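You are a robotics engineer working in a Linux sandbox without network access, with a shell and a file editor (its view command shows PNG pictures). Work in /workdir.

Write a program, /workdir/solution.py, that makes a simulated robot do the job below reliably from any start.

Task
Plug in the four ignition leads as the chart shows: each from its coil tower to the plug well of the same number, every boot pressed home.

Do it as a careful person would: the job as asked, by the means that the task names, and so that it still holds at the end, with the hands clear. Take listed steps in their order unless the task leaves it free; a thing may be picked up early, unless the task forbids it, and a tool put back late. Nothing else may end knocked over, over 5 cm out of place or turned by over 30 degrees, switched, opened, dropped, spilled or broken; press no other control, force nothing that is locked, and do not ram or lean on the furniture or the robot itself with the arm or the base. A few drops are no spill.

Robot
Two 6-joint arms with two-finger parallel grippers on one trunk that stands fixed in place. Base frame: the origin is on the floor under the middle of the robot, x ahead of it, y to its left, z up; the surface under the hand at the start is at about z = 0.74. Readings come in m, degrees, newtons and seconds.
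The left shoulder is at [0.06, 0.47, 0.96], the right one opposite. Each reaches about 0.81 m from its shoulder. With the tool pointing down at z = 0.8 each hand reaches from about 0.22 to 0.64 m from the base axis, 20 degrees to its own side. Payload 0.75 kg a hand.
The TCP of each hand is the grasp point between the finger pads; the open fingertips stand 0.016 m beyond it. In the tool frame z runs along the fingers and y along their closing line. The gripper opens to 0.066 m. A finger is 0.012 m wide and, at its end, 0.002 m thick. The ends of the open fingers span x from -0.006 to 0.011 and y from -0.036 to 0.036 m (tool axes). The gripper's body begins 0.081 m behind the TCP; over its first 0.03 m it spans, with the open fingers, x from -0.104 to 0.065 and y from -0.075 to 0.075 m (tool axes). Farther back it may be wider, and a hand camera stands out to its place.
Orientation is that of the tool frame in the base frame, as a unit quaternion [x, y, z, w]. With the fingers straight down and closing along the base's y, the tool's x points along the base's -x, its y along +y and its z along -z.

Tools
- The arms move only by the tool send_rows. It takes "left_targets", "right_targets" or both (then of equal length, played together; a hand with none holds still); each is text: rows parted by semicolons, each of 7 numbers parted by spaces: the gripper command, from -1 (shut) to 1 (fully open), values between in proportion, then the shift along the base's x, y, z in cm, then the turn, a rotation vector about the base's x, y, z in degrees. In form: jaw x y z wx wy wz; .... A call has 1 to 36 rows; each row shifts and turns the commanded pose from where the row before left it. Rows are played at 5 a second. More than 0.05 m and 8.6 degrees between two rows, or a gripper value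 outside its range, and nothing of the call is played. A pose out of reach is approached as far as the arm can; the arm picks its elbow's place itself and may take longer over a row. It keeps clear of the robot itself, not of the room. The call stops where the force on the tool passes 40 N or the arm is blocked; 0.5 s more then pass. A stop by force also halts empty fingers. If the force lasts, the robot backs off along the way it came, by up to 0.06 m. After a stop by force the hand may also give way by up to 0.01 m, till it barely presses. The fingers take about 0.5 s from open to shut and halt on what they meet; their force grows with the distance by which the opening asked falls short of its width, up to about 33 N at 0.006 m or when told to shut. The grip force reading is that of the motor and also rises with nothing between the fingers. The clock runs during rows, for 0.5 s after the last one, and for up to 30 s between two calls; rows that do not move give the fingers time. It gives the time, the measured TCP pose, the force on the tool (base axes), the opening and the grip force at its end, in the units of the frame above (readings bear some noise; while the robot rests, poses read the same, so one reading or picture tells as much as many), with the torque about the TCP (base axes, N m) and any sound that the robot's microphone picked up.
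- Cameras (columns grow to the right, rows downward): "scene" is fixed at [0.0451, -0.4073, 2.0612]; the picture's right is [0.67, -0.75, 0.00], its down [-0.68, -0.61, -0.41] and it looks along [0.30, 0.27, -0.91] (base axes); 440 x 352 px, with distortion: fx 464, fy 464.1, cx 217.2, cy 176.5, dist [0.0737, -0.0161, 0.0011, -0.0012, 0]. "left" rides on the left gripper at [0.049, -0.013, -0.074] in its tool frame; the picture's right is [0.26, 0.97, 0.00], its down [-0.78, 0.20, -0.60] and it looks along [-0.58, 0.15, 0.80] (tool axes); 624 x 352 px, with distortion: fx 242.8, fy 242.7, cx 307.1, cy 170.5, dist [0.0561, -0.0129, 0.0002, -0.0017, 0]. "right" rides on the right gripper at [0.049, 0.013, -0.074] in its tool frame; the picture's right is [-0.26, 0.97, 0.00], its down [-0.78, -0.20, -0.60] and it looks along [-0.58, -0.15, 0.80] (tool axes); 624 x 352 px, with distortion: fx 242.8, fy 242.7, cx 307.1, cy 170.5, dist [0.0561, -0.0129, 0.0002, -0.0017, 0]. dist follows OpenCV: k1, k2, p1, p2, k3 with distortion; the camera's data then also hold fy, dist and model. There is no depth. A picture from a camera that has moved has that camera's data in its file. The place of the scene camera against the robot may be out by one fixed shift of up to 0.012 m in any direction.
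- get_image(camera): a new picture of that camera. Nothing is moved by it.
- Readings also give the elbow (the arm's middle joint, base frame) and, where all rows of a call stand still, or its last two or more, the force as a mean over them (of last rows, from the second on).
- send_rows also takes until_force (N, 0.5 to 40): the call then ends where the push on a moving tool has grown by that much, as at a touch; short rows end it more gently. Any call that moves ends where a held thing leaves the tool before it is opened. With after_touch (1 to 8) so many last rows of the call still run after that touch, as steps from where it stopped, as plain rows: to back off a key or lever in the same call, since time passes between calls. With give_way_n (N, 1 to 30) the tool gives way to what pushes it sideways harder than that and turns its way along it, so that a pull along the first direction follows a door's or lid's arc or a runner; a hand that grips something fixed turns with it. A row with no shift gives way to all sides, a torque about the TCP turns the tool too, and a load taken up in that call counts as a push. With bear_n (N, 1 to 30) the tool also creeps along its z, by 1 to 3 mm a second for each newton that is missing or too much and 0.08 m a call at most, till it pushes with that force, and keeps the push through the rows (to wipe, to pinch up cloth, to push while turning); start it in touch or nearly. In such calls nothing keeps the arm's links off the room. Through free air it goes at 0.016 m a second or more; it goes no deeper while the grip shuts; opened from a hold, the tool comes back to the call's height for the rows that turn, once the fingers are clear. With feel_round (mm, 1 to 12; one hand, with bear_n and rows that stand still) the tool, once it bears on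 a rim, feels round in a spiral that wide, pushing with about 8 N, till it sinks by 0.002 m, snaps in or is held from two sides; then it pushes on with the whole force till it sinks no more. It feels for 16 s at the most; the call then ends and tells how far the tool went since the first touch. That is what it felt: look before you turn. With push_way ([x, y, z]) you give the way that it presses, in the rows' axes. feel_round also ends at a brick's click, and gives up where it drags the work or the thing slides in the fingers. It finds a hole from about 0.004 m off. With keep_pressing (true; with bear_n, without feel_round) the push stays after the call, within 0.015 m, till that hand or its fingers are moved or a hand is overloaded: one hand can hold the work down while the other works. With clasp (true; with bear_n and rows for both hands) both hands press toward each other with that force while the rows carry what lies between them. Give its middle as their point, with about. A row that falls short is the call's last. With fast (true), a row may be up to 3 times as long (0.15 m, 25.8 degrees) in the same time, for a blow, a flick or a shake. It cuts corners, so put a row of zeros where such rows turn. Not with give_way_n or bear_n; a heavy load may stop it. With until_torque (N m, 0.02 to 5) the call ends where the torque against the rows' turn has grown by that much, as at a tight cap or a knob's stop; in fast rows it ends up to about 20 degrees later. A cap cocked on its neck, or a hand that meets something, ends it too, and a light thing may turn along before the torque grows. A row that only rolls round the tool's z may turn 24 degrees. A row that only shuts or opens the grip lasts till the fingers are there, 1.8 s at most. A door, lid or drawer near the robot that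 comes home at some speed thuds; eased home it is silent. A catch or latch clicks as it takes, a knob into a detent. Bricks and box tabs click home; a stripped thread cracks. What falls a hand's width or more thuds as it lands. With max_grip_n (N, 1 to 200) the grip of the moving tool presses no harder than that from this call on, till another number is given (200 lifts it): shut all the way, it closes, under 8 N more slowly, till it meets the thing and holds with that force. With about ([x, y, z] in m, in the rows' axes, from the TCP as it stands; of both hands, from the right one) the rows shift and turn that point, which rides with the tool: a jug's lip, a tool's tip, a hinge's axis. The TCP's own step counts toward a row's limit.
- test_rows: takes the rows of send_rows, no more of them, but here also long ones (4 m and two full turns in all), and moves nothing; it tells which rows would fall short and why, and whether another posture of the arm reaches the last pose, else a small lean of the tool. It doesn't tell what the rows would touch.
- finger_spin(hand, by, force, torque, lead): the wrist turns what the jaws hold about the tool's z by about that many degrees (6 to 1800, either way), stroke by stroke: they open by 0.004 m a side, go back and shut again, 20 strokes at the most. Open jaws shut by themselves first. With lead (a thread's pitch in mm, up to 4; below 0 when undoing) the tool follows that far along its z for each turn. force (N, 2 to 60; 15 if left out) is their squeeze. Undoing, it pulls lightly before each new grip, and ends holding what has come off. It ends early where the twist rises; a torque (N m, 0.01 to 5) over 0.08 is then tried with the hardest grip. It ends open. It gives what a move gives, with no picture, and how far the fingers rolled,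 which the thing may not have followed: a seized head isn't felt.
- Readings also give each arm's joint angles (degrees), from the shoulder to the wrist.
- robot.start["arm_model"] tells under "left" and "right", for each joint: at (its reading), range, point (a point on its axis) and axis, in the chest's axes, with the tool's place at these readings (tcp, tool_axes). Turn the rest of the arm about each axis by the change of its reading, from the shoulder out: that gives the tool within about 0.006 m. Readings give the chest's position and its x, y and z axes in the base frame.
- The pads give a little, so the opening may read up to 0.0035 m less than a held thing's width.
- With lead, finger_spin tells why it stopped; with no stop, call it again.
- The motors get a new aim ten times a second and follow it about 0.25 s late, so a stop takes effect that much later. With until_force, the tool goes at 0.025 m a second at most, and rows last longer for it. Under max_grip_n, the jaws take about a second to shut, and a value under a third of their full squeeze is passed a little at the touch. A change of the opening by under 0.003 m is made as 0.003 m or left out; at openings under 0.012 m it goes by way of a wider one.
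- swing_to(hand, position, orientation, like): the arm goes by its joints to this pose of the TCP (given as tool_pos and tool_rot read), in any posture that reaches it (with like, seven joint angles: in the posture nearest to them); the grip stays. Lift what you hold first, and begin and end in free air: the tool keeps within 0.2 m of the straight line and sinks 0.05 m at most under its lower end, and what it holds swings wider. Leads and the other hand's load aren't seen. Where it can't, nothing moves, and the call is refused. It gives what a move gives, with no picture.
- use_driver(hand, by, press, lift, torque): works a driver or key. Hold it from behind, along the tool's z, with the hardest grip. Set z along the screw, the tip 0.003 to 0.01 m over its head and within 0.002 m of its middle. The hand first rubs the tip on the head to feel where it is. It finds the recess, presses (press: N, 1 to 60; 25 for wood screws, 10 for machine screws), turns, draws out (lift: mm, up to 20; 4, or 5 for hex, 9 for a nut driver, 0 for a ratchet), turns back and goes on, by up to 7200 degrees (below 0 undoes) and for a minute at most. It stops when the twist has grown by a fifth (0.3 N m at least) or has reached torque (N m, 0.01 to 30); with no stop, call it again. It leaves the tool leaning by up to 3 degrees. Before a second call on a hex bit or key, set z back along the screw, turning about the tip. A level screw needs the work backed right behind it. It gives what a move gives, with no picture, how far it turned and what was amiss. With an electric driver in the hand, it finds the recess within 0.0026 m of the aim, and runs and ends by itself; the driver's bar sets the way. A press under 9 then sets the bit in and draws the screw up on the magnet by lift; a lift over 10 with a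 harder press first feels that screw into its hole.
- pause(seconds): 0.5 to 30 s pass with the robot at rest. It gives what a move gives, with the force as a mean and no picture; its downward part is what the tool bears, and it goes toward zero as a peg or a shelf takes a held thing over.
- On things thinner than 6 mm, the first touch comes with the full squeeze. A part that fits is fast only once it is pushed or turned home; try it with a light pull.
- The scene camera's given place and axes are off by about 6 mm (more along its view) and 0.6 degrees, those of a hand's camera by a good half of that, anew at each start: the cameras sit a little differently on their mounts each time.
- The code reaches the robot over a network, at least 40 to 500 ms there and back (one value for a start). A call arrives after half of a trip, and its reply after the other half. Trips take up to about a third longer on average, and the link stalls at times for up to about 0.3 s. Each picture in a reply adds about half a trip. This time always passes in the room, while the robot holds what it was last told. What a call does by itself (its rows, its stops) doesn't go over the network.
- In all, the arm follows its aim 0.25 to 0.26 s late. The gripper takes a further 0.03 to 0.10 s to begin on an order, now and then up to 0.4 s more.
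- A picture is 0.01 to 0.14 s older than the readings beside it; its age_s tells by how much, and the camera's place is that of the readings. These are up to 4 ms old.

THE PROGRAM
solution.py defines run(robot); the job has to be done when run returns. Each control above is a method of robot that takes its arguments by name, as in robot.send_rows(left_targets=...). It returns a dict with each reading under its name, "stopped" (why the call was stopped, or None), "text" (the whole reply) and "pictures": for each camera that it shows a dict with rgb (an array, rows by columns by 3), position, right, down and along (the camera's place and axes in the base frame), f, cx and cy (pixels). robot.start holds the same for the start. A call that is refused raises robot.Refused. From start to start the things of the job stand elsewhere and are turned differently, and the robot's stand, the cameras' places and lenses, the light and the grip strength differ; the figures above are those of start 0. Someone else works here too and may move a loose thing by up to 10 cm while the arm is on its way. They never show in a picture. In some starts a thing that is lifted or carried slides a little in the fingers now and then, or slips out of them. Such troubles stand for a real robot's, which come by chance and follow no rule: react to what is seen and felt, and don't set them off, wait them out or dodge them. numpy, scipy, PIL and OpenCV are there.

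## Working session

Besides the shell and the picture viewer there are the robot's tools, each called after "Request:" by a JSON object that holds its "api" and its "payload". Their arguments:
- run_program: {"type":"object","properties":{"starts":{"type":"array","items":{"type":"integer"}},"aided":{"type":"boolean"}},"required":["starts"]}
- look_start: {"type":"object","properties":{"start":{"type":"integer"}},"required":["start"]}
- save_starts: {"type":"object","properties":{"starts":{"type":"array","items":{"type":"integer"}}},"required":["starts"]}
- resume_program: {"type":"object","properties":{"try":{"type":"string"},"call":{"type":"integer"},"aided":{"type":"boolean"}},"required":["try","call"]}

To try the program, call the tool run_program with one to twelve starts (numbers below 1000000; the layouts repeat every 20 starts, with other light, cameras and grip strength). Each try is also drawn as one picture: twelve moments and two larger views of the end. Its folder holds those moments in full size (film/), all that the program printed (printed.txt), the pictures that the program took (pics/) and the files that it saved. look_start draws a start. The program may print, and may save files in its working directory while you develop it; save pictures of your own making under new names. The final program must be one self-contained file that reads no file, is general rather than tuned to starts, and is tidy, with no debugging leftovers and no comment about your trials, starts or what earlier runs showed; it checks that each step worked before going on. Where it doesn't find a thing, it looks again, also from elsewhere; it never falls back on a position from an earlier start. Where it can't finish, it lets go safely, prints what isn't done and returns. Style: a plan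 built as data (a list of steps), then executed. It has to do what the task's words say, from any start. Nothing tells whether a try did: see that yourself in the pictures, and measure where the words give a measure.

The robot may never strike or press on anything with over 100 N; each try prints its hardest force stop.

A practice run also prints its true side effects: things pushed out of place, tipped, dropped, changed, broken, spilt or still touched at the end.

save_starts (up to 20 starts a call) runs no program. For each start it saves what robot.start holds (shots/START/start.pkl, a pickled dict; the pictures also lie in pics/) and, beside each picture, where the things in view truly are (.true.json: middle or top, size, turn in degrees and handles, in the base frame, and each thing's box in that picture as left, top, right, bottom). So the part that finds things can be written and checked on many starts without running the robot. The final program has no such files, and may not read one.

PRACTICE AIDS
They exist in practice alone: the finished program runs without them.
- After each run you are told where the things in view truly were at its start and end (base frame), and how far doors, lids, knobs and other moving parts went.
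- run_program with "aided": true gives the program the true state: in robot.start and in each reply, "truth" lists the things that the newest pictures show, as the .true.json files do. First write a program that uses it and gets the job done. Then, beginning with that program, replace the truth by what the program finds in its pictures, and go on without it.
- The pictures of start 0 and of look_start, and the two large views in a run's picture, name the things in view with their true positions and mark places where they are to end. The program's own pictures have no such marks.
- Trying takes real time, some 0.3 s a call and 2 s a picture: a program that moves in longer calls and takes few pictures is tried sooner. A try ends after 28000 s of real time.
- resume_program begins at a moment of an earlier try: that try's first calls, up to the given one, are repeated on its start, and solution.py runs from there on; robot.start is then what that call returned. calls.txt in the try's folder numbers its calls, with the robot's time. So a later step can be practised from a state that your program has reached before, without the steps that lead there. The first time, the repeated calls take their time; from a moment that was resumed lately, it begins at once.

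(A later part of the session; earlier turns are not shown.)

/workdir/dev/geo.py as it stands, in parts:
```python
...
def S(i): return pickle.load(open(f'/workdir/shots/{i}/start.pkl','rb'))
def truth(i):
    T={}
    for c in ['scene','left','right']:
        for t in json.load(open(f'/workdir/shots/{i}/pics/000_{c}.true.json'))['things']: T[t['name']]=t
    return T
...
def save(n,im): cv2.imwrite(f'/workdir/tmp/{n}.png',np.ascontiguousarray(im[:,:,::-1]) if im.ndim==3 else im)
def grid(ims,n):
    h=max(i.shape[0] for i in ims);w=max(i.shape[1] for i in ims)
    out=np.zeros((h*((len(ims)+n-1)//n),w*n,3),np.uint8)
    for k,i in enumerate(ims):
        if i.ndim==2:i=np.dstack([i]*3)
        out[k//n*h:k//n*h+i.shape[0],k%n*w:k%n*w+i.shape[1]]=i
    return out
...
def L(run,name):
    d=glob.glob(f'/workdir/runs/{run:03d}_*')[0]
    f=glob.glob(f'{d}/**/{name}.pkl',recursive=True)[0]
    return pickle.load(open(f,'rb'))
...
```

```bash
cd /workdir && cat src/e_motion.py dev/x2.py dev/x1.py dev/rec.py dev/core.py dev/geo.py
```

```text
# ---------------------------------------------------------------- motion


class Trouble(Exception):
    """A step did not work."""


def opening_command(width):
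    return float(np.clip(width / 0.033 - 1, -1, 1))


class Hand:
    """One arm with its gripper and camera. The poses it takes and gives are true ones."""

    def __init__(self, robot, name, survey):
        self.robot, self.name, self.survey, self.arm = robot, name, survey, survey.arms[name]
        self.reply, self.jaw = robot.start, 1.0
        self.aim = self.arm.inverse(self.arm.first_pose)

    def reading(self, what):
        return np.array(self.reply[f"{self.name}_{what}"])

    @property
    def joints(self):
        return self.arm.inverse(pose(self.reading("tool_pos"), Rotation.from_quat(self.reading("tool_rot")).as_matrix()))

    @property
    def pose(self):
        return self.survey.tool(self.name, self.joints)

    def joints_for(self, tool):
        return self.arm.inverse(tool) - self.survey.joint_errors(self.name)

    def play(self, aims, rest=0):
        """Send the joints through these aims, one a row, and rest for some rows."""
        aims = list(aims)
        aims += [aims[-1] if aims else self.aim] * rest
        for first in range(0, len(aims), 36):
            poses = [self.arm.forward(aim) for aim in [self.aim] + aims[first:first + 36]]
            rows = [np.r_[self.jaw, 100 * (b - a)[:3, 3], np.degrees(rotvec(b[:3, :3] @ a[:3, :3].T))]
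                    for a, b in zip(poses, poses[1:])]
            text = ";".join(" ".join(f"{value:.4f}" for value in row) for row in rows)
            self.reply = self.robot.send_rows(**{f"{self.name}_targets": text})
            self.aim = aims[first + len(rows) - 1]
            if self.reply["stopped"] or "out of reach" in self.reply["text"]:
                self.aim = self.joints
                raise Trouble(f"the {self.name} arm fell short: {self.reply['stopped'] or 'out of reach'}")

    def line(self, start, end, stride=0.03):
        """Evenly spaced aims from one to another, close enough for rows."""
        poses = [self.arm.forward(aim) for aim in np.linspace(start, end, 9)]
        count = max(max(norm((b - a)[:3, 3]) / stride, norm(rotvec(b[:3, :3] @ a[:3, :3].T)) / rad(7))
                    for a, b in zip(poses, poses[1:]))
        return list(np.linspace(start, end, int(8 * count) + 2)[1:])

    def move(self, *tools, stride=0.03, rest=1):
        aims = [self.aim]
        for tool in tools:
            aims += self.line(aims[-1], self.joints_for(tool), stride)
        self.play(aims[1:], rest)

    def look(self):
        view = View(self.robot.get_image(camera=self.name)["pictures"][self.name], self.reading("gripper_width"))
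        view.rings = self.survey.register(self.name, view)
        return view

    def viewpoint(self, target, distance, heading, lean):
        """A pose in reach, near the one asked, whose camera sees the target clear of the fingers."""
        sight = self.survey.mount(self.name)[:3, 3] + distance * np.array([-np.sin(rad(13)), 0, np.cos(rad(13))])
        changes = sorted(((h, l) for h in range(-60, 61, 10) for l in range(-30, 41, 10)), key=norm)
        tools = (tool_pose(target, heading + rad(h), lean + rad(l), sight) for h, l in changes)
        return next((tool for tool in tools if self.arm.ease(tool) > rad(8)), None)

def settle(h,tool,point,mode,n=9):
    goal=place(tool,point);out=[]
    band=rad([.35,1.4,.8]);way=np.sign(h.way[:3])
    for i in range(n):
        q=h.joints;now=h.pose;e=goal-place(now,point);out.append(norm(e)*1000)
        if i==0 or mode=='all': step=(h.joints_for(tool)-q)*(.7 if mode!='all1' else 1)
        else:
            J=h.arm.jacobian(q);Jp=J[:3]+np.cross(J[3:].T,now[:3,:3]@point).T
            step=np.r_[np.linalg.solve(Jp[:,:3],e)*.8,0,0,0]
        if mode=='kick':
            for j in range(3):
                if abs(step[j])>rad(.05) and np.sign(step[j])!=way[j]: way[j]=-way[j]; step[j]+=way[j]*band[j]*.6
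        h.play([h.aim+step],0)
    print(h.name,mode,np.round(out,1),'xyz',(e*1000).round(1),'rot',np.degrees(rotvec(now[:3,:3]@tool[:3,:3].T)).round(1))
def run(robot):
    sv=Survey(robot.start); L,R=[Hand(robot,n,sv) for n in('left','right')]
    R.move(tool_pose([.33,-.47,1.02],0,0));rng=np.random.default_rng(0)
    for h,base in ((L,tool_pose([.56,.1,.93],0,rad(52))),(R,tool_pose([.55,-.28,.93],rad(45),rad(52))),(R,tool_pose([.38,-.3,.85],rad(90),rad(-38)))):
        if h is R: L.move(tool_pose([.33,.44,1.02],0,0))
        for mode in ['all','three','kick']:
            for k in range(3):
                t=shifted(base,np.r_[rng.normal(size=2)*.004,0])
                h.move(shifted(base,[0,0,.05]),rest=0);a=h.aim.copy();h.move(t,rest=0);h.way=h.aim-a
                settle(h,t,np.array([.025,0,.025]),mode)
PARK={'left':tool_pose([.33,.44,1.02],0,0),'right':tool_pose([.33,-.47,1.02],0,0)}
def see(h,target,d,hd,ln,tag=''):
    t=h.viewpoint(target,d,rad(hd),rad(ln))
    if t is None: print('no viewpoint',target,d,hd,ln); return
    h.move(t); v=h.look(); sv=h.survey; o=sv.HANDS[h.name]; h.robot.note('tag',tag=tag)
    print(h.name,tag,np.degrees(tool_angles(t)).round(),[f.name[2]+str(k) for f,k in v.rings],np.degrees(sv.state[o:o+6]).round(1),(sv.state[o+12:o+15]*1000).round(1),sv.state[36:].round(4))
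    return v
def run(robot):
    sv=Survey(robot.start); L,R=[Hand(robot,n,sv) for n in('left','right')]
    T={t['name']:t for t in robot.start['truth']}
    L.jaw=R.jaw=0.
    R.move(PARK['right'])
    for y in (.08,0,.16):
        see(L,[.55,y,.8],.34,-10,20,'first')
        if sv.doubt(COVER)<.03: break
    else: return
    W=lambda n:sv.socket(COVER,n)
    see(L,(W(1)+W(2))/2,.2,-70,25,'s')
    see(L,(W(1)+W(2))/2,.17,25,10,'s')
    see(L,W(2),.15,0,45,'s')
    see(L,(W(2)+W(3))/2,.22,-30,0,'s')
    see(L,[.39,W(1)[1]+.04,.75],.3,-90,-25,'over')
    see(L,[.39,W(1)[1]-.08,.75],.3,-90,-25,'over')
    see(L,[.37,W(2)[1]-.06,.75],.33,-10,0,'over')
    def boots(h,kind,hd):
        for c in ['red','green','blue','yellow']:
            p=np.array(T[f'{c} {kind} boot']['centre'])
            for z in (.09,.03):
                t=tool_pose(p+[0,0,z],rad(hd),rad(-38),[.0025,0,.007])
                if h.arm.ease(t)<0: print('unreachable',c,kind); continue
                if z==.09: h.move(shifted(h.pose,[0,0,.06]),t)
                else: h.move(t)
                h.look(); robot.note('tag',tag=f'{c} {kind} {z}')
    boots(L,'long',-90)
    L.move(shifted(L.pose,[0,0,.15]),PARK['left'])
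    C=lambda:sv.frame(COIL)[:3,3]
    see(R,C()+[0,.04,0],.25,15,15,'first')
    see(R,C(),.16,-40,10,'s')
    see(R,C(),.16,70,30,'s')
    see(R,W(4),.16,0,35,'s')
    see(R,[.39,C()[1]+.03,.75],.3,90,-25,'over')
    see(R,[.39,C()[1]-.09,.75],.3,90,-25,'over')
    see(R,[.37,C()[1]+.1,.75],.33,10,0,'over')
    boots(R,'short',90)
    R.move(shifted(R.pose,[0,0,.15]))
    if FRICTION:
        R.move(tool_pose(C()+[0,0,.1],rad(45),rad(10)),tool_pose(C()+[0,0,.08],rad(45),rad(52)))
        robot.note('tag',tag='friction'); a=R.aim.copy()
        for k in list(range(1,7))+list(range(5,-7,-1))+list(range(-5,7))+[6,6,3,0,-3,0,3]:
            R.play([a+k*rad([.15,.15,.15,.4,.4,.4])],1); print(k,np.degrees(R.aim-a).round(2),np.degrees(R.joints-a).round(2),np.degrees(R.aim-R.joints).round(2),(R.arm.jacobian(R.joints).T@np.r_[R.reading('contact_force'),R.reading('ft_torque')]).round(2))
FRICTION=True

# ---- dev recorder
import pickle, traceback, time
np.set_printoptions(precision=4, suppress=True, linewidth=220)
class Rec:
    def __init__(s, robot):
        s.r, s.start, s.Refused, s.n = robot, robot.start, robot.Refused, 0
        s.log = [('start', {}, s.slim(robot.start))]; s.truth = robot.start.get('truth')
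    def slim(s, r):
        d = dict(r); d['pictures'] = {c: {k: v for k, v in p.items() if k != 'rgb'} for c, p in (r.get('pictures') or {}).items()}
        return d
    def note(s, kind, **k): s.log.append((kind, k, None))
    def __getattr__(s, name):
        def f(**k):
            r = getattr(s.r, name)(**k); s.n += 1; d = s.slim(r); d['n'] = s.n; s.log.append((name, k, d))
            if r.get('truth'): s.truth = r['truth']
            return r
        return f
_play = Hand.play
def play(self, aims, *a, **k):
    try: return _play(self, aims, *a, **k)
    finally: self.robot.note('aim', hand=self.name, aim=self.aim.copy(), joints=self.joints, wrench=np.r_[self.reading('contact_force'), self.reading('ft_torque')])
Hand.play = play
_run = run
def run(robot):
    global REC
    REC = Rec(robot)
    try: _run(REC)
    except Exception: traceback.print_exc(); print(traceback.format_exc())
    finally: pickle.dump(REC.log, open('log.pkl', 'wb'))
from geo import *
import time
for f in ['head.py']+sorted(x for x in os.listdir('/workdir/src') if x[1]=='_' and x.endswith('.py')):
    exec(compile(open('/workdir/src/'+f).read(),f,'exec'))
def draw_rings(sv,v,seen=(),k=1):
    im=np.clip(v.rgb*np.where(v.free>0,1,.6)[...,None]+np.where(v.free>0,0,1)[...,None]*[40,0,0],0,255).astype(np.uint8)
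    if k>1: im=up(im,k)
    for f in (COVER,COIL):
        for n in f.sockets:
            for u in v.project(sv.socket(f,n)+circle(12)*f.edges[-1][0]):
                if abs(u).max()<2000: cv2.circle(im,tuple(np.round(((u+.5)*k-.5)*16).astype(int).tolist()),12,(0,255,0) if (f,n) in seen else (255,0,255),-1,cv2.LINE_AA,4)
    return im
def LOG(run,start):
    d=f'/workdir/runs/{run:03d}_start{start}';log=pickle.load(open(d+'/log.pkl','rb'))
    class Pic(dict):
        def __missing__(s,k):
            if k=='rgb': return cv2.imread(s['file'])[:,:,::-1].copy()
            raise KeyError(k)
    files=[(f,json.load(open(f))) for f in sorted(glob.glob(d+'/pics/*.json')) if 'true' not in f];at={}
    for kind,k,r in log:
        if r:
            for c,p in r['pictures'].items():
                i=next((i for i,(f,j) in enumerate(files) if i>at.get(c,-1) and f.endswith(c+'.json') and np.allclose(j['position'],p['position'],atol=1e-6) and j.get('age_s')==p.get('age_s')),None)
                if i is not None: at[c]=i
                r['pictures'][c]=Pic(p,file=files[i][0][:-4]+'png' if i is not None else None)
    return log
def replay(run,start,sv=None):
    """yields (hand, view, tag, truth, survey)"""
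    log=LOG(run,start);sv=Survey(log[0][2]);last=log[0][2]
    for i,(kind,k,r) in enumerate(log):
        if kind=='get_image':
            h=k['camera'];v=View(r['pictures'][h],last[h+'_gripper_width']);v.rings=sv.register(h,v);v.n=r['n'];v.last=last
            tag=log[i+1][1]['tag'] if i+1<len(log) and log[i+1][0]=='tag' else ''
            yield h,v,tag,r.get('truth'),sv
        elif kind=='send_rows': last=r
NUM={'red':1,'yellow':2,'green':3,'blue':4}
def true_frame(T,c,kind):
    T={t['name']:t for t in T} if isinstance(T,list) else T
    if f'{c} {kind.name} boot' not in T or f'{c} ignition lead' not in T: return None
    m=np.array(T[f'{c} {kind.name} boot']['centre']);e=np.array(T[f'{c} ignition lead']['corners'][0 if kind is LONG else 1]);a=unit(m-e)
    return frame_along(m-a*(kind.tip[2]-.029)/2,a,UP if abs(a[2])<.9 else np.array([1.,0,0]))
def draw_fit(v,k=3,w=130,h=200):
    g,cov,px,off,ok,shown=fit_boot.last;c=np.clip(px,[0,0],[623,351]);c=(c.min(0)+c.max(0))/2
    x=int(np.clip(c[0]-w/2,0,624-w));y=int(np.clip(c[1]-h/2,0,352-h));im=up(v.rgb[y:y+h,x:x+w].astype(np.uint8),k)
    for u,o,s in zip(px,ok,shown):
        cv2.circle(im,tuple(np.round(((u-[x,y]+.5)*k-.5)*16).astype(int).tolist()),14,(0,255,255) if o else (255,0,255) if s else (90,90,90),-1,cv2.LINE_AA,4)
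    return im
import numpy as np, cv2, pickle, json
from scipy.spatial.transform import Rotation as Rot
np.set_printoptions(precision=4,suppress=True,linewidth=200)
def S(i): return pickle.load(open(f'/workdir/shots/{i}/start.pkl','rb'))
def truth(i):
    T={}
    for c in ['scene','left','right']:
        for t in json.load(open(f'/workdir/shots/{i}/pics/000_{c}.true.json'))['things']: T[t['name']]=t
    return T
def KD(p): return np.array([[p['f'],0,p['cx']],[0,p.get('fy',p['f']),p['cy']],[0,0,1.]]), np.array(p.get('dist',[0]*5),float)
def CR(p): return np.column_stack([p['right'],p['down'],p['along']])
def rays(p,uv):
    K,D=KD(p); n=cv2.undistortPoints(np.array(uv,float).reshape(-1,1,2),K,D).reshape(-1,2)
    d=np.column_stack([n,np.ones(len(n))])@CR(p).T
    return d/np.linalg.norm(d,axis=1,keepdims=True)
def proj(p,X):
    K,D=KD(p); Y=(np.array(X,float).reshape(-1,3)-p['position'])@CR(p)
    return cv2.projectPoints(Y,np.zeros(3),np.zeros(3),K,D)[0].reshape(-1,2)
def onz(p,uv,z):
    d=rays(p,uv); o=np.array(p['position']); return o+d*((z-o[2])/d[:,2])[:,None]
def tri(obs):
    A=np.zeros((3,3));b=np.zeros(3)
    for p,uv in obs:
        d=rays(p,[uv])[0];M=np.eye(3)-np.outer(d,d);A+=M;b+=M@p['position']
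    return np.linalg.solve(A,b)
def ortho(p,z,x0,x1,y0,y1,res):
    xs=np.arange(x1,x0,-res);ys=np.arange(y1,y0,-res)
    X,Y=np.meshgrid(xs,ys,indexing='ij')
    uv=proj(p,np.stack([X,Y,X*0+z],-1)).reshape(X.shape+(2,)).astype(np.float32)
    return cv2.remap(p['rgb'],uv[...,0],uv[...,1],cv2.INTER_CUBIC)
def save(n,im): cv2.imwrite(f'/workdir/tmp/{n}.png',np.ascontiguousarray(im[:,:,::-1]) if im.ndim==3 else im)
def grid(ims,n):
    h=max(i.shape[0] for i in ims);w=max(i.shape[1] for i in ims)
    out=np.zeros((h*((len(ims)+n-1)//n),w*n,3),np.uint8)
    for k,i in enumerate(ims):
        if i.ndim==2:i=np.dstack([i]*3)
        out[k//n*h:k//n*h+i.shape[0],k%n*w:k%n*w+i.shape[1]]=i
    return out
import glob,os
def L(run,name):
    d=glob.glob(f'/workdir/runs/{run:03d}_*')[0]
    f=glob.glob(f'{d}/**/{name}.pkl',recursive=True)[0]
    return pickle.load(open(f,'rb'))
def up(im,k=2): return cv2.resize(im,None,fx=k,fy=k,interpolation=cv2.INTER_CUBIC)
```

```bash
cd /workdir && cat dev/e5.py dev/e4.py dev/e4h.py dev/t3.py dev/m5.py dev/m4.py | cut -c1-260; ls runs/007_start0 runs/007_start0/pics runs/009_start0; cat runs/007_start0/printed.txt | cut -c1-220 | tail -50
```

```text
def tr(b,h,name='green short'):
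    r=b.r.get_image(camera=h); T={t['name']:t for t in r['truth']}
    c=np.array(T[name+' boot']['centre']); e=np.array(T[name.split()[0]+' ignition lead']['corners'][1 if 'short' in name else 0])
    tip=c+(c-e); print('   centre',c,'tip',tip,'tilt',T[name+' boot']['tilt']); return c,tip
def mv(b,h,d,w=(0,0,0),n=1,**k):
    r=b.send(h,[np.r_[b.jaw[h],np.array(d)*100/n,np.array(w)/n]]*n,**k)
    ex=[l for l in r['text'].split('\n') if not l.startswith(('left','right','chest','t:'))]
    print('mv',np.array(d)*1000,r[h+'_tool_pos'],r[h+'_contact_force'],r[h+'_gripper_width'],ex); return r

def run(robot):
    b=Bot(robot); h='right'; b.jaw[h]=-1
    tr(b,h); K=Kin(AM[h])
    for i in range(3): mv(b,h,[0,0,-.002])
    for i in range(12):
        q=np.array(b.last[h+'_joint angles'])[[0,1,3,4,5,6]];J=jac(K,q);p,R=b.pose(h)
        F=np.array([0,0,-3.]);w=np.r_[F,np.cross(R@[.0025,0,.007],F)]
        d=J@((J.T@w)/np.array([43,265,227,10.4,37.1,10.4]))
        r=mv(b,h,d[:3],np.degrees(d[3:])); print(r['right_tool_rot'],r['right_ft_torque'],np.degrees(d[3:]))
        if i%2: tr(b,h)
        if r['stopped']: break
    b.pic(h,'c')
def tr(b,h,name='green short'):
    r=b.r.get_image(camera=h); T={t['name']:t for t in r['truth']}
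    c=np.array(T[name+' boot']['centre']); e=np.array(T[name.split()[0]+' ignition lead']['corners'][1 if 'short' in name else 0])
    tip=c+(c-e); print('   centre',c,'tip',tip,'tilt',T[name+' boot']['tilt']); return c,tip
def mv(b,h,d,w=(0,0,0),n=1,**k):
    r=b.send(h,[np.r_[b.jaw[h],np.array(d)*100/n,np.array(w)/n]]*n,**k)
    ex=[l for l in r['text'].split('\n') if not l.startswith(('left','right','chest','t:'))]
    print('mv',np.array(d)*1000,r[h+'_tool_pos'],r[h+'_contact_force'],r[h+'_gripper_width'],ex); return r
def run(robot):
    b=Bot(robot); h='right'; b.jaw[h]=-1
    T=np.array([.5412,-.2747,.805])
    mv(b,h,[0,.028,.01],[5.1,-3.4,0],n=3)
    for i in range(3):
        c,tip=tr(b,h); e=T-tip; e[2]=-.004; mv(b,h,e)
    b.pic(h,'a'); tr(b,h)
    for i in range(16):
        r=mv(b,h,[0,0,-.003])
        if i%2: tr(b,h)
        if i in (4,): b.pic(h,'b')
        if r['stopped']: break
    b.pic(h,'c')
    b.grip(h,0.2); b.pic(h,'d'); tr(b,h)
    mv(b,h,[-.06,-.06,.07],n=4); b.pic(h,'e'); tr(b,h)
def tr(b,h,name='green short'):
    r=b.r.get_image(camera=h); T={t['name']:t for t in r['truth']}
    c=np.array(T[name+' boot']['centre']); e=np.array(T[name.split()[0]+' ignition lead']['corners'][1 if 'short' in name else 0])
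    tip=c+(c-e); print('   centre',c,'tip',tip,'tilt',T[name+' boot']['tilt']); return c,tip
def mv(b,h,d,w=(0,0,0),n=1,**k):
    r=b.send(h,[np.r_[b.jaw[h],np.array(d)*100/n,np.array(w)/n]]*n,**k)
    ex=[l for l in r['text'].split('\n') if not l.startswith(('left','right','chest','t:'))]
    print('mv',np.array(d)*1000,r[h+'_tool_pos'],r[h+'_contact_force'],r[h+'_gripper_width'],ex); return r
from core import *
ims=[]
for st in (0,1):
  TT=truth(st)
  for h,v,tag,T,sv in replay(10,st):
    for c in NUM:
      for kind in (LONG,SHORT):
        b=Boot(NUM[c],c,kind);t0=time.time();F,s=search_boot(v,b,sv.table);tf=true_frame(TT,c,kind)
        vis=v.shows(v.project(place(tf,[[0,0,-.0075],[0,0,.03]]))).all() and norm(tf[:3,3]-v.camera[:3,3])<.45
        if s<.12:
            if vis: print(st,tag,b,'MISSED',round(s,2))
            continue
        if not tag.startswith(f'{c} {kind.name}'):
            e=norm(F[:3,3]-tf[:3,3])
            if e>.012 or s<.4: print(st,tag,b,round(s,2),round(e*1000),vis)
            continue
        G,q=fit_boot(v,b,F,F,np.r_[[.008]*3,rad([15,15,20])]);g,cov=fit_boot.last[:2]
        print(st,tag,round(s,2),round(q,2),((G-tf)[:3,3]*1000).round(1),'axis',np.degrees(np.cross(tf[:3,2],G[:3,2])).round(1),'roll',np.degrees(g[5]).round(),'sd',(np.sqrt(np.diag(cov))[:6]*[1e3,1e3,1e3,57,57,57]).round(1),round(time.time()-t0,2))
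        ims.append(draw_fit(v,2))
save('a',grid(ims[:10],5))
from core import *
from scipy.optimize import least_squares
# compare camera poses from vision with alternative error models, using truth of boots as anchor
for st in (0,1):
  TT=truth(st);obs={'left':[],'right':[]}
  for h,v,tag,T,sv in replay(10,st):
    q=sv.arms[h].inverse(v.read@inv(sv.mounts[h]))
    if len(v.rings)>=2: obs[h].append((q,v.camera.copy(),[sv.socket(*k) for k in v.rings],v.rings,v,[v.project(sv.socket(*k)+circle(4)*k[0].edges[-1][0]) for k in v.rings]))
  for mode in ('none','shift','shift+f','shift+f+len'):
    def res(x):
        s=sv.state.copy();s[36:48]=x[:12];r=[(x[[4,5,10,11]])/.01,[(x[0]-.56)/.05,x[1]/.1,(x[2]-.8)/.01,x[3]/.03]]
        for k,h in enumerate(obs):
            p=x[12+k*17:][:17];o=sv.HANDS[h];A=sv.arms[h]
            r+=[p[:6]/.05,p[6:9]/(.01 if 'shift' in mode else 1e-5),(p[9:15]-sv.state[o+12:o+18])/[.0004,.0004,.0005,.004,.004,.004],[p[15]/(.02 if '+f' in mode else 1e-5),p[16]/(.02 if 'len' in mode else 1e-5)]]
            for q,C,_,rings,v,px in obs[h]:
                T=A.forward(q+p[:6]);T[:3,3]+=p[6:9]+(T[:3,3]-A.shoulder)*p[16];cam=T@sv.mounts[h]@nudge(p[9:15])
                for key,u in zip(rings,px):
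                    w=v.project(sv.socket(*key,s)+circle(4)*key[0].edges[-1][0],cam);w=(w-v.centre)*(1+p[15])+v.centre;r.append((w-u).ravel()/2)
        return np.concatenate(r)
    x=np.r_[sv.state[36:48],np.concatenate([np.r_[sv.state[o:o+6],0,0,0,sv.state[o+12:o+18],0,0] for o in(0,18)])]
    r=least_squares(res,x,x_scale=.01);x=r.x
    print(st,mode,round(r.cost,1),len(r.fun),x[:12].round(4),[(np.degrees(x[o:o+6]).round(1).tolist(),(x[o+6:o+9]*1000).round(1).tolist(),x[o+15:o+17].round(4).tolist()) for o in(12,29)])
from core import *
import core
# fit boot dims with level constraint
D=[]
for st in (0,1):
  TT=truth(st)
  for h,v,tag,T,sv in replay(10,st):
    for c in NUM:
      for kind in (LONG,SHORT):
        b=Boot(NUM[c],c,kind);F,s=search_boot(v,b,sv.table);tf=true_frame(TT,c,kind)
        if s<.3 or norm(F[:3,3]-v.camera[:3,3])>.22: continue
        G,q=fit_boot(v,b,F,F,np.r_[[.008]*3,rad([15,15,20])])
        if q>.75: D.append((v,b,G,sv.table))
def build(p):
    hw,r,z0,z1,c0,c1,cz,b0,b1,pr,pz,sr,sz,ch,bh=p
    core.BODY=rounded_box((hw,hw,(z1-z0)/2),r)+UP*(z1+z0)/2000;core.CONE=revolved((z0,c0),(cz,c1));core.BAND_EDGES=(b0/1000,b1/1000);core.BOOT_HALF=bh/1000
    SHORT.nose=revolved((z1,pr),(pz-pr,pr),(pz-pr*.5,pr*.866),(pz-pr*.134,pr*.5),(pz,0));LONG.nose=revolved((z1,sr),(sz-ch,sr),(sz,sr-ch))
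p0=np.array([10.0, 3.3, -17.2, 17.0, 6.65, 4.05, -27.4, -10.2, -4.65, 3.6, 34.35, 7.6, 56.5, 2., 10.2])
def cost(p):
    build(p);tot=0;pit=[]
    for i,(v,b,G,tb) in enumerate(D):
        H,q=fit_boot(v,b,G,G,np.r_[[.008]*3,rad([15,15,20])],hints=lambda F:np.repeat([F[2,2]/.03,(F[2,3]-tb-.0102)/.002],100));g,cov,px,off,ok,sh=fit_boot.last
        tot+=np.sum(np.where(ok,np.minimum(off**2,1),1)[sh])/sh.sum();pit.append((H[2,2]*57,(H[2,3]-tb)*1000))
    return tot/len(D),np.mean(pit,0),np.std(pit,0)
p=p0.copy();best=cost(p);print(best)
for step in (.4,.25,.15,.1,.1):
    for j in range(len(p)):
        for sg in (1,-1):
            imp=False
            while True:
                q=p.copy();q[j]+=sg*step;c=cost(q)
                if c[0]<best[0]-1e-4: p,best,imp=q,c,True
                else: break
            if imp: break
    print(p.round(2).tolist(),best,flush=True)

build(p)
for v,b,G,tb in D:
    H,q=fit_boot(v,b,G,G,np.r_[[.008]*3,rad([15,15,20])]);print(b.kind.name,round(H[2,2]*57,1),round((H[2,3]-tb)*1000,1),end='; ')
runs/007_start0:
a_right.pkl
b_right.pkl
c_right.pkl
calls.txt
d_right.pkl
e_right.pkl
film
film.png
pics
printed.txt
solution.py

runs/007_start0/pics:
026_right.json
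026_right.png
028_right.json
028_right.png
030_right.json
030_right.png
033_right.json
033_right.png
035_right.json
035_right.png
036_right.json
036_right.png
039_right.json
039_right.png
043_right.json
043_right.png
045_right.json
045_right.png
047_right.json
047_right.png
050_right.json
050_right.png
054_right.json
054_right.png
057_right.json
057_right.png
059_right.json
059_right.png
062_right.json
062_right.png
063_right.json
063_right.png
065_right.json
065_right.png
066_right.json
066_right.png

runs/009_start0:
c_right.pkl
calls.txt
film
film.png
pics
printed.txt
solution.py
mv [ 0. 28. 10.] [0.5396, -0.2576, 0.869] [1.6, 0.4, 1.4] 0.0173 []
   centre [ 0.542 -0.277  0.86 ] tip [ 0.541 -0.277  0.83 ] tilt 1
mv [ 0.2  2.3 -4. ] [0.5397, -0.2552, 0.8643] [1.1, 0.5, 1.6] 0.0197 []
   centre [ 0.542 -0.274  0.855] tip [ 0.542 -0.274  0.825] tilt 1
mv [-0.8 -0.7 -4. ] [0.5385, -0.255, 0.8611] [1.2, -0.5, 2.9] 0.0197 []
   centre [ 0.54  -0.274  0.851] tip [ 0.539 -0.274  0.821] tilt 1
mv [ 2.2 -0.7 -4. ] [0.5378, -0.255, 0.8539] [-1.3, 0.6, 3.1] 0.0197 []
   centre [ 0.539 -0.274  0.844] tip [ 0.538 -0.274  0.814] tilt 2
mv [ 0.  0. -3.] [0.538, -0.2552, 0.8514] [-1.6, -0.2, 2.7] 0.0197 []
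mv [ 0.  0. -3.] [0.538, -0.2554, 0.8486] [-2.2, 0.5, 2.2] 0.0197 []
   centre [ 0.539 -0.274  0.839] tip [ 0.538 -0.274  0.81 ] tilt 2
mv [ 0.  0. -3.] [0.5387, -0.255, 0.8472] [-0.6, 0.1, 2.8] 0.0197 []
mv [ 0.  0. -3.] [0.5399, -0.2557, 0.8454] [-3.1, 0.1, 5.2] 0.0197 []
   centre [ 0.541 -0.275  0.835] tip [ 0.54  -0.275  0.805] tilt 1
mv [ 0.  0. -3.] [0.5407, -0.2555, 0.8434] [-0.7, -0.8, 5.0] 0.0197 []
mv [ 0.  0. -3.] [0.5409, -0.2556, 0.8409] [-0.4, -1.2, 5.8] 0.0197 []
   centre [ 0.542 -0.275  0.83 ] tip [ 0.542 -0.275  0.801] tilt 1
mv [ 0.  0. -3.] [0.5408, -0.2558, 0.839] [-0.4, -0.5, 6.2] 0.0197 []
mv [ 0.  0. -3.] [0.5412, -0.2557, 0.8374] [-6.2, -2.5, 10.2] 0.0197 []
   centre [ 0.542 -0.275  0.827] tip [ 0.542 -0.275  0.798] tilt 1
mv [ 0.  0. -3.] [0.5413, -0.2557, 0.8369] [-11.0, -4.7, 15.4] 0.0197 []
mv [ 0.  0. -3.] [0.5419, -0.2555, 0.8364] [-15.8, -7.9, 19.8] 0.0197 []
   centre [ 0.542 -0.275  0.826] tip [ 0.541 -0.276  0.797] tilt 2
mv [ 0.  0. -3.] [0.5423, -0.2553, 0.8361] [-18.3, -8.6, 23.0] 0.0199 []
mv [ 0.  0. -3.] [0.5425, -0.2553, 0.8359] [-25.3, -11.3, 27.1] 0.0197 []
   centre [ 0.542 -0.274  0.825] tip [ 0.541 -0.274  0.795] tilt 3
mv [ 0.  0. -3.] [0.5419, -0.255, 0.8357] [-5.7, -2.7, 4.0] 0.0197 ['stops so far: 1, the hardest at 44 N', 'stopped in row 1 (right hand): the force on the tool passed its limit at 44 N (the readings are from after the 
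grip 0.0398 0.0
   centre [ 0.542 -0.275  0.825] tip [ 0.542 -0.275  0.795] tilt 1
mv [-60. -60.  70.] [0.486, -0.3157, 0.9035] [6.0, 1.4, -3.3] 0.0398 ['stops so far: 1, the hardest at 44 N']
   centre [ 0.542 -0.275  0.825] tip [ 0.542 -0.275  0.795] tilt 1
```

View /workdir/start0/pics/000_scene.png

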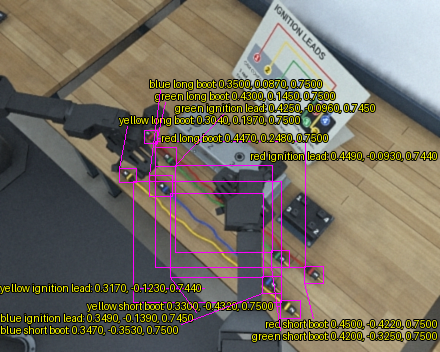

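```bash
cd /workdir && cut -c1-200 runs/009_start0/printed.txt | tail -45; echo; cut -c1-200 runs/006_start0/printed.txt | tail -30; cat dev/e3.py | cut -c1-220; cat runs/011_start0/printed.txt | cut -c1-150 | head -30
```

```text
   centre [ 0.542 -0.275  0.833] tip [ 0.542 -0.275  0.804] tilt 1
mv [ 0.  0. -2.] [0.5408, -0.2555, 0.8423] [-2.5, -1.1, 6.7] 0.0197 []
mv [ 0.  0. -2.] [0.5409, -0.2556, 0.8404] [-0.8, -1.1, 6.8] 0.0197 []
mv [ 0.  0. -2.] [0.5408, -0.2556, 0.8384] [-1.5, -0.2, 6.1] 0.0197 []
mv [-2.9165 -1.7735 -6.3653] [0.5408, -0.2553, 0.8372] [0.6, 0.2, 6.8] 0.0197 []
[-0.372, 0.812, 0.18, 0.412] [0.32, -0.18, 0.13] [-1.1306  0.4921  0.434 ]
mv [-2.9074 -1.7836 -6.3326] [0.5406, -0.2551, 0.8368] [0.0, -1.2, 11.1] 0.0197 []
[-0.379, 0.811, 0.176, 0.41] [0.25, -0.19, 0.14] [-1.1245  0.4863  0.4332]
   centre [ 0.542 -0.274  0.826] tip [ 0.542 -0.274  0.796] tilt 2
mv [-2.8881 -1.793  -6.2828] [0.5403, -0.2551, 0.8363] [4.1, 1.3, 13.3] 0.0197 []
[-0.383, 0.81, 0.174, 0.409] [0.46, -0.3, 0.25] [-1.1156  0.4763  0.4332]
mv [-2.8761 -1.7953 -6.2474] [0.5401, -0.2547, 0.836] [4.6, 1.8, 16.4] 0.0197 []
[-0.386, 0.809, 0.172, 0.408] [0.58, -0.36, 0.26] [-1.1091  0.4692  0.4346]
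   centre [ 0.541 -0.274  0.825] tip [ 0.54  -0.275  0.795] tilt 2
mv [-2.8626 -1.8017 -6.2199] [0.5397, -0.2546, 0.8357] [5.4, 2.5, 20.2] 0.0197 []
[-0.391, 0.809, 0.17, 0.405] [0.74, -0.39, 0.26] [-1.1017  0.4685  0.429 ]
mv [-2.8463 -1.8008 -6.1827] [0.5397, -0.2548, 0.8355] [2.6, 2.4, 25.9] 0.0197 []
[-0.394, 0.808, 0.168, 0.404] [0.77, -0.37, 0.23] [-1.097   0.4517  0.4389]
   centre [ 0.541 -0.274  0.825] tip [ 0.541 -0.275  0.796] tilt 2
mv [-2.83   -1.8041 -6.1567] [0.5391, -0.2548, 0.8338] [9.1, 5.5, 24.4] 0.0199 []
[-0.4, 0.808, 0.161, 0.402] [0.86, -0.4, 0.29] [-1.0919  0.4465  0.4379]
mv [-2.7977 -1.813  -6.0745] [0.5387, -0.255, 0.8331] [6.7, 3.3, 28.6] 0.0199 []
[-0.405, 0.807, 0.158, 0.399] [0.92, -0.34, 0.35] [-1.0712  0.4424  0.4271]
   centre [ 0.541 -0.274  0.822] tip [ 0.542 -0.275  0.792] tilt 2
mv [-2.7755 -1.8141 -6.0125] [0.5385, -0.2553, 0.8326] [9.4, 5.8, 31.8] 0.0199 ['heard: snap']
[-0.407, 0.807, 0.155, 0.398] [0.92, -0.3, 0.42] [-1.0574  0.4336  0.4261]
mv [-2.7641 -1.8118 -5.972 ] [0.5385, -0.2552, 0.8323] [9.9, 4.8, 37.3] 0.0201 []
[-0.411, 0.807, 0.151, 0.396] [1.01, -0.18, 0.43] [-1.0469  0.4323  0.4223]
   centre [ 0.54  -0.275  0.821] tip [ 0.54  -0.276  0.791] tilt 2
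mv [-2.7431 -1.81   -5.9201] [0.5384, -0.2553, 0.8318] [9.9, 6.6, 38.7] 0.0201 []
[-0.414, 0.807, 0.148, 0.395] [1.02, -0.2, 0.45] [-1.0336  0.4263  0.4195]
mv [-2.7154 -1.8093 -5.8844] [0.539, -0.2549, 0.8301] [4.0, 1.8, 1.0] 0.0201 []
[-0.414, 0.807, 0.148, 0.394] [0.43, -0.03, 0.15] [-1.0233  0.42    0.416 ]
   centre [ 0.54  -0.275  0.821] tip [ 0.54  -0.276  0.792] tilt 2

left go [0.35 0.2  1.  ] err mm [ 0.7 -1.6 -2. ] deg [0.1 1.5 0.3] F [6.3, -5.3, 1.0] J [42.6, 9.0, 0.0, 90.5, 1.0, 81.7, 12.7] None t 1.4
right go [ 0.4325 -0.3232  0.816 ] err mm [-0.7 -0.1  4.7] deg [ 0.7  1.  -1.1] F [1.1, 0.9, 2.5] J [36.7, 38.8, 0.0, 89.8, -32.0, 82.0, -43.2] None t 4.6
right go [ 0.4325 -0.3232  0.781 ] err mm [-2.3 -0.5  3.6] deg [ 0.5  1.5 -0.8] F [-1.9, -1.0, 2.3] J [36.8, 43.2, 0.0, 89.9, -32.3, 78.5, -41.4] None t 5.5
right go [ 0.4325 -0.3232  0.771 ] err mm [-2.6 -0.7  3.3] deg [ 0.7  1.3 -0.7] F [-0.3, 0.0, 2.6] J [36.8, 44.5, 0.0, 89.9, -32.5, 77.3, -40.5] None t 6.5
right go [ 0.4325 -0.3232  0.766 ] err mm [-2.7 -1.   3.3] deg [ 0.7  1.3 -0.7] F [-0.6, -0.8, 2.9] J [36.8, 45.1, 0.0, 89.9, -32.6, 76.8, -40.3] None t 7.3
right go [ 0.4325 -0.3232  0.761 ] err mm [-2.7 -1.5  4.6] deg [ 0.6  1.2 -0.7] F [-2.4, -1.6, 4.8] J [36.8, 45.6, 0.0, 89.9, -32.8, 76.4, -40.0] None t 8.2
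right go [ 0.4325 -0.3232  0.756 ] err mm [-2.2 -1.3  9.4] deg [ 0.2  0.6 -0.8] F [-5.9, -2.7, 14.8] J [37.0, 45.7, 0.0, 89.9, -33.2, 76.4, -39.1] None t 9.0
right go [ 0.4325 -0.3232  0.751 ] err mm [-2.1 -0.7 14.1] deg [ 0.1 -0.  -1.2] F [-12.4, -4.6, 25.0] J [37.1, 45.8, 0.0, 89.8, -33.4, 76.5, -38.3] None t 9.8
grip 0.0133 33.3
   TRUE green ignition lead [0.425, -0.096, 0.745] None None
   TRUE green long boot [0.43, 0.145, 0.75] -93.0 90
   TRUE green short boot [0.423, -0.325, 0.751] -1.0 90
right go [ 0.4325 -0.3232  0.856 ] err mm [-5.  -2.9 -8.5] deg [-0.4  2.3 -0.3] F [1.5, -0.5, -4.1] J [36.9, 35.7, 0.0, 90.1, -32.1, 85.6, -46.1] None t 12.5
right go [ 0.4625 -0.307   0.909 ] err mm [-4.8 -4.3 -9.7] deg [-0.8  3.3  0.1] F [2.4, 1.4, -2.6] J [23.2, 23.7, 0.0, 88.4, -3.2, 75.1, -69.3] None t 14.3
right go [ 0.468  -0.3074  0.9083] err mm [-3.1 -0.5 -6. ] deg [0.2 1.7 1.2] F [6.6, -0.2, -2.6] J [5.0, 12.6, 0.0, 119.2, 66.0, 43.7, -107.4] None t 16.6
right go [ 0.5184 -0.3015  0.8833] err mm [-7.  -2.4 -1.1] deg [0.5 0.9 1.1] F [-4.8, -1.1, 1.5] J [9.0, 17.2, 0.0, 117.2, 78.5, 28.4, -107.4] None t 18.1
   TRUE green ignition lead [0.497, -0.167, 0.878] None None
   TRUE green long boot [0.447, 0.032, 0.764] -42.0 65
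   TRUE green short boot [0.515, -0.322, 0.876] -138.0 6
right go [ 0.5384 -0.2815  0.8553] err mm [-4.4 -4.   1.3] deg [0.6 0.8 1. ] F [-4.4, -1.3, 1.9] J [11.2, 24.2, 0.0, 111.9, 82.5, 26.6, -110.2] None t 19.1
   TRUE green ignition lead [0.512, -0.157, 0.874] None None
   TRUE green long boot [0.447, 0.032, 0.764] -42.0 66
   TRUE green short boot [0.537, -0.304, 0.85] -138.0 6
left go [ 0.439 -0.093  0.917] err mm [-1.8  5.6 -5.5] deg [ 0.5  1.6 -0.5] F [-8.3, 10.4, -0.4] J [54.4, 50.1, 0.0, 44.9, 6.3, 53.1, -6.4] None t 21.6
OFF=np.array([.0125,-.001,0.])
def run(robot):
    b=Bot(robot); h='right'; th=52
    G=np.array([.0025,0,.007]); pin=np.array([np.sin(np.radians(th)),0,np.cos(np.radians(th))])
    b.go('left',[.35,.2,1.0],lean(-30,0))
    R=lean(90,-(90-th)); c=np.array([.42,-.3245,.75])+OFF
    b.jaw[h]=0.0
    goto(b,h,c+[0,0,.06],R,G)
    goto(b,h,c+[0,0,.025],R,G); b.pic(h,'p1')
    for z in (.015,.01,.005,0,-.005):
        goto(b,h,c+[0,0,z],R,G)
    b.pic(h,'p2')
    b.grip(h,-1); b.pic(h,'p3'); showt(b,'green')
    goto(b,h,c+[0,0,.10],R,G); b.pic(h,'p4')
    goto(b,h,c+[0.03,0.02,.15],lean(90,0),G)
    R2=lean(45,th); T=np.array([.5412,-.2747,.805])
    goto(b,h,[.47,-.30,.90],lean(60,th),G); b.pic(h,'p5'); b.pic('scene','p5')
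    goto(b,h,T+[-.02,-.02,.07],R2,G); b.pic(h,'p6'); showt(b,'green')
    goto(b,h,T+[0,0,.042],R2,G); b.pic(h,'p7'); showt(b,'green')
    goto(b,'left',[.44,-.1,.92],lean(-60,35)); b.pic('left','p7')
left all [6.  6.6 2.1 1.4 1.4 1.6 2.5 1.7 1.7] xyz [-0.9  1.4 -0.3] rot [-0.1 -0.1 -0. ]
left all [4.8 0.9 4.4 4.8 0.7 1.8 0.8 0.3 2.7] xyz [1.8 0.8 1.8] rot [0.1 0.6 0.1]
left all [4.7 1.9 3.3 3.  1.8 1.4 2.5 2.6 2.1] xyz [ 0.   2.1 -0.5] rot [-0.  -0.2 -0.1]
left three [5.6 1.1 2.1 2.3 2.6 2.4 2.  2.2 1.9] xyz [-1.7 -0.2 -0.8] rot [-0.4 -0.3 -0.2]
left three [4.3 4.8 0.8 0.8 0.8 1.6 2.1 2.7 1. ] xyz [-0.8  0.2 -0.6] rot [-0.1  0.  -0.3]
left three [3.  1.  1.  2.  2.8 0.4 0.4 1.5 1.7] xyz [ 0.5  1.5 -0.7] rot [-0.1 -0.2 -0.6]
left kick [5.1 2.  3.3 2.5 1.6 2.  2.3 1.4 0.7] xyz [ 0.2 -0.7  0. ] rot [ 0.   0.  -0.5]
left kick [6.4 1.5 0.8 1.  1.8 1.1 2.6 3.7 2.6] xyz [ 0.5 -0.2  2.5] rot [-0.1  0.  -0.3]
left kick [3.9 1.2 1.  1.1 0.5 2.8 3.4 1.  1.9] xyz [-0.8  0.4 -1.7] rot [ 0.  -0.3 -0.2]
right all [2.9 1.8 0.3 0.6 0.5 0.8 2.4 1.2 0.7] xyz [-0.6  0.3 -0. ] rot [ 0.2 -0.  -0. ]
right all [3.8 4.5 3.5 1.2 1.3 1.4 3.2 1.6 1.6] xyz [0.4 1.  1.2] rot [-0.1  0.2  0. ]
right all [3.8 0.8 0.7 2.3 2.9 1.8 2.1 2.1 1.1] xyz [ 0.3 -0.5  1. ] rot [ 0.1 -0.1  0.3]
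right three [5.4 1.2 2.  3.4 4.  4.5 4.6 4.7 0.8] xyz [-0.5  0.1  0.7] rot [ 0.3  0.3 -0. ]
right three [5.4 0.8 1.8 3.5 4.  3.1 3.  2.4 2.8] xyz [ 0.6 -0.5  2.7] rot [ 0.3  0.4 -0.1]
right three [1.2 2.9 3.3 4.6 3.7 2.9 2.3 1.3 2.9] xyz [-2.1  0.7 -1.8] rot [-0.  -0.1 -0.4]
right kick [6.  1.7 1.3 1.9 1.4 1.5 2.3 1.4 1.6] xyz [ 1.2 -0.2  1.1] rot [ 0.5  0.4 -0.2]
right kick [6.4 1.9 1.8 1.9 2.1 2.  0.9 0.4 0.5] xyz [ 0.4 -0.   0.3] rot [0.1 0.1 0.3]
right kick [4.4 1.4 0.9 0.4 0.4 0.6 1.7 3.  1.2] xyz [-0.8  0.6  0.5] rot [ 0.4  0.5 -0.1]
right all [7.2 2.  0.7 0.9 0.9 0.9 2.8 2.9 2.4] xyz [1.4 0.1 1.9] rot [-0.1  0.6  0.4]
right all [5.9 1.5 1.2 1.3 1.3 1.2 1.1 1.5 1.4] xyz [ 0.8 -0.  -1.1] rot [-0.4  0.3  0.2]
right all [6.2 0.7 2.4 2.5 2.  1.9 0.7 1.9 1.4] xyz [-0.  -1.4 -0. ] rot [0.1 0.1 0.1]
right three [6.5 1.6 0.8 1.  2.  2.1 1.8 1.6 1.6] xyz [0.6 0.5 1.5] rot [ 0.2  0.5 -0.1]
right three [3.9 2.  1.4 2.3 2.3 2.2 2.  1.9 1.3] xyz [-0.3 -0.1  1.3] rot [ 0.3  0.3 -0.4]
right three [5.7 1.6 1.2 1.1 1.  1.  1.4 1.1 1.4] xyz [-0.7 -0.9  0.8] rot [ 0.6  0.1 -0.4]
right kick [5.  3.6 1.7 1.5 1.5 1.3 1.  1.  0.8] xyz [-0.2  0.5 -0.6] rot [ 0.3  0.2 -0.2]
right kick [6.7 0.8 0.9 1.1 1.1 1.1 1.1 0.2 0.8] xyz [-0.3 -0.2 -0.7] rot [0.5 0.  0.3]
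right kick [5.4 1.2 0.9 1.1 0.9 1.8 0.5 1.9 0.9] xyz [-0.4 -0.2 -0.8] rot [ 0.2  0.2 -0.1]
```

```bash
cd /workdir && python - <<'E'
import sys;sys.path.insert(0,'dev')
from geo import *
ims=[L(6,f'p{k}_right')['rgb'] if glob.glob(f'runs/006_start0/p{k}_right.pkl') else None for k in range(1,9)]
print([i is not None for i in ims], os.listdir('runs/006_start0'))
ims=[i for i in ims if i is not None][-4:]+[L(7,f'{k}_right')['rgb'] for k in 'abcd']
save('a',grid([i[:,120:500] for i in ims],4))
E
```

```text
[True, True, True, True, True, True, True, False] ['p6_right.pkl', 'film', 'calls.txt', 'p5_scene.pkl', 'solution.py', 'p3_right.pkl', 'printed.txt', 'p5_right.pkl', 'p2_right.pkl', 'p7_left.pkl', 'p1_right.pkl', 'pics', 'p4_right.pkl', 'film.png', 'p7_right.pkl']
```

View /workdir/tmp/a.png

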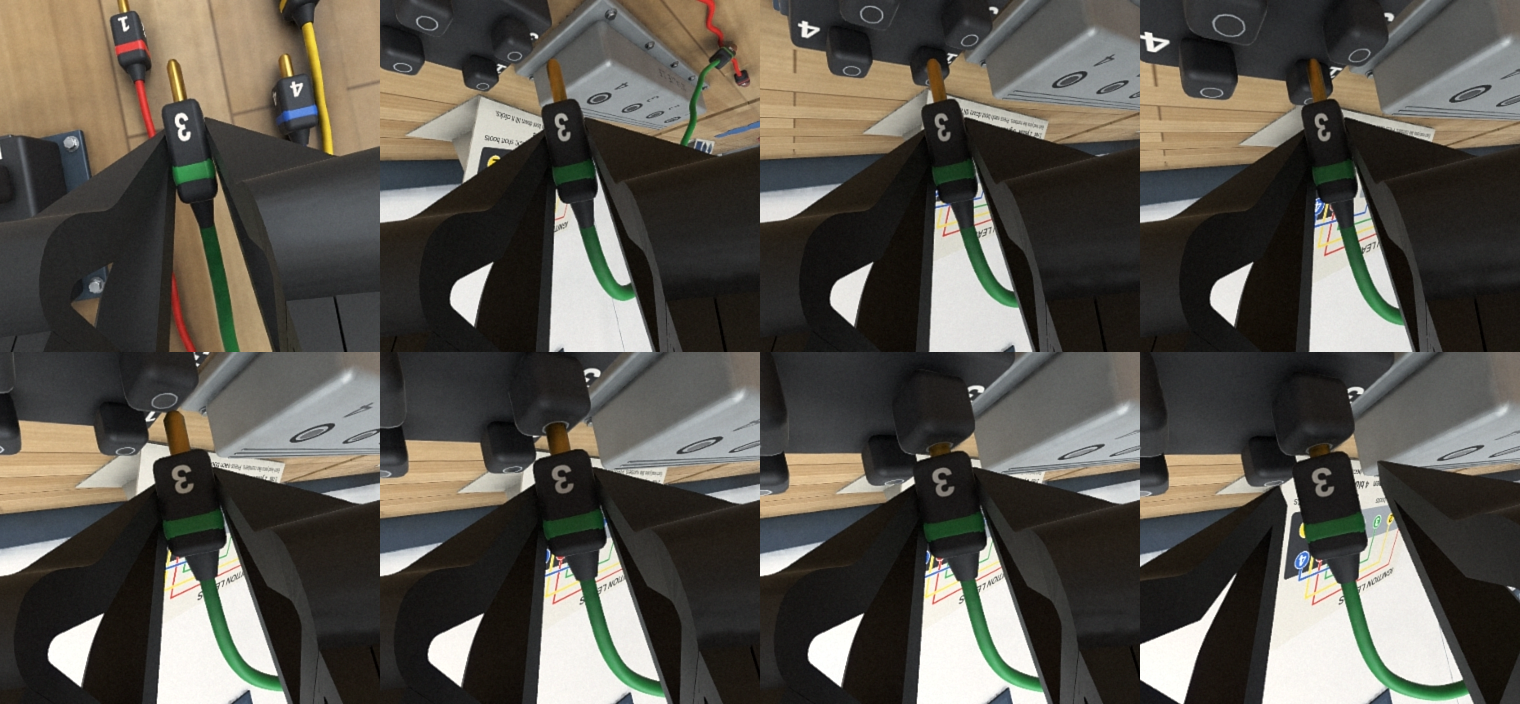

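```bash
cd /workdir && tail -22 runs/008_start0/solution.py | cut -c1-200; cut -c1-330 runs/008_start0/printed.txt | tail; sed -n '/def run/,$p' runs/003_start0/solution.py | head -5; python - <<'E'
import sys;sys.path.insert(0,'dev')
from geo import *
s=S(0);print(s['arm_model']['right']['range']); print(truth(0).keys()); print(truth(0)['green ignition lead'],truth(0)['green long boot'])
E
```

```text
def goto(b,h,p,R,pt=(0,0,0),fine=False,**k):
    p,R=tocmd(h,np.array(p)-R@np.array(pt),R); r=b.go(h,p,R,**k)
    if fine: settle(b,h,p,R)
    return r
def showt(b,name):
    for t in b.last['truth']:
        if name in t['name']: print('   TRUE',t['name'],t['centre'],t.get('yaw'),t.get('tilt'))
def tr(b,h,name='green short'):
    r=b.r.get_image(camera=h); T={t['name']:t for t in r['truth']}
    c=np.array(T[name+' boot']['centre']); e=np.array(T[name.split()[0]+' ignition lead']['corners'][1 if 'short' in name else 0])
    tip=c+(c-e); print('   centre',c,'tip',tip,'tilt',T[name+' boot']['tilt']); return c,tip
def mv(b,h,d,w=(0,0,0),n=1,**k):
    r=b.send(h,[np.r_[b.jaw[h],np.array(d)*100/n,np.array(w)/n]]*n,**k)
    ex=[l for l in r['text'].split('\n') if not l.startswith(('left','right','chest','t:'))]
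    print('mv',np.array(d)*1000,r[h+'_tool_pos'],r[h+'_contact_force'],r[h+'_gripper_width'],ex); return r

def run(robot):
    b=Bot(robot); h='right'; b.jaw[h]=-1
    tr(b,h)
    for f in (8,14,20,26,30):
        r=mv(b,h,[0,0,0],n=10,bear_n=f,push_way=[0,0,-1]); tr(b,h); print(r['right_tool_rot'],r['right_ft_torque'],r['t'])
    b.pic(h,'c')
[-0.369, 0.81, 0.184, 0.418] [-0.39, 0.2, -0.09] 34.2
mv [0 0 0] [0.542, -0.2554, 0.8357] [-15.5, -7.0, 20.3] 0.0197 []
   centre [ 0.542 -0.275  0.825] tip [ 0.541 -0.276  0.796] tilt 2
[-0.368, 0.808, 0.185, 0.421] [-0.39, 0.29, -0.19] 37.0
mv [0 0 0] [0.5417, -0.255, 0.835] [-7.8, -3.5, 5.0] 0.0197 ['stops so far: 1, the hardest at 41 N', 'stopped in row 4 (right hand): the force on the tool passed its limit at 41 N (the readings are from after the stop); the commanded pose is now the measured one']
   centre [ 0.542 -0.274  0.825] tip [ 0.541 -0.274  0.796] tilt 3
[-0.369, 0.806, 0.186, 0.424] [0.19, -0.27, -0.16] 38.6
mv [0 0 0] [0.5419, -0.2549, 0.835] [-4.8, -2.3, 3.8] 0.0197 ['stops so far: 2, the hardest at 50 N', 'stopped in row 5 (right hand): the force on the tool passed its limit at 50 N (the readings are from after the stop); the commanded pose is now the measured one']
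   centre [ 0.542 -0.274  0.824] tip [ 0.541 -0.274  0.794] tilt 3
[-0.37, 0.8, 0.189, 0.433] [0.39, -0.3, -0.03] 40.2
def run(robot):
    b=Bot(robot)
    r=b.send('right',[np.r_[1,np.zeros(6)]]*2); print(r.keys(), r['pictures'].keys()); print(r['text'])
    for i in range(2): print(b.send('right',[np.r_[1,np.zeros(6)]]*2)['right_tool_pos'])
    r=robot.get_image(camera='right'); print(r.keys(), r['text'])
[[-175.0, 175.0], [-104.0, 70.0], [0.0, 0.0], [2.0, 178.0], [-175.0, 175.0], [-105.0, 126.0], [-175.0, 175.0]]
dict_keys(['red ignition lead', 'red long boot', 'red short boot', 'yellow ignition lead', 'yellow long boot', 'yellow short boot', 'green ignition lead', 'green long boot', 'green short boot', 'blue ignition lead', 'blue long boot', 'blue short boot'])
{'name': 'green ignition lead', 'centre': [0.425, -0.096, 0.745], 'corners': [[0.429, 0.104, 0.75], [0.421, -0.296, 0.75], [0.421, -0.296, 0.75], [0.429, 0.104, 0.75]], 'top_z': 0.75, 'box': [248, 15, 521, 107]} {'name': 'green long boot', 'centre': [0.43, 0.145, 0.75], 'size': [0.021, 0.021, 0.086], 'yaw': -92.0, 'tilt': 90, 'foot_top_z': [0.74, 0.761], 'box': [518, -13, 595, 23]}
```

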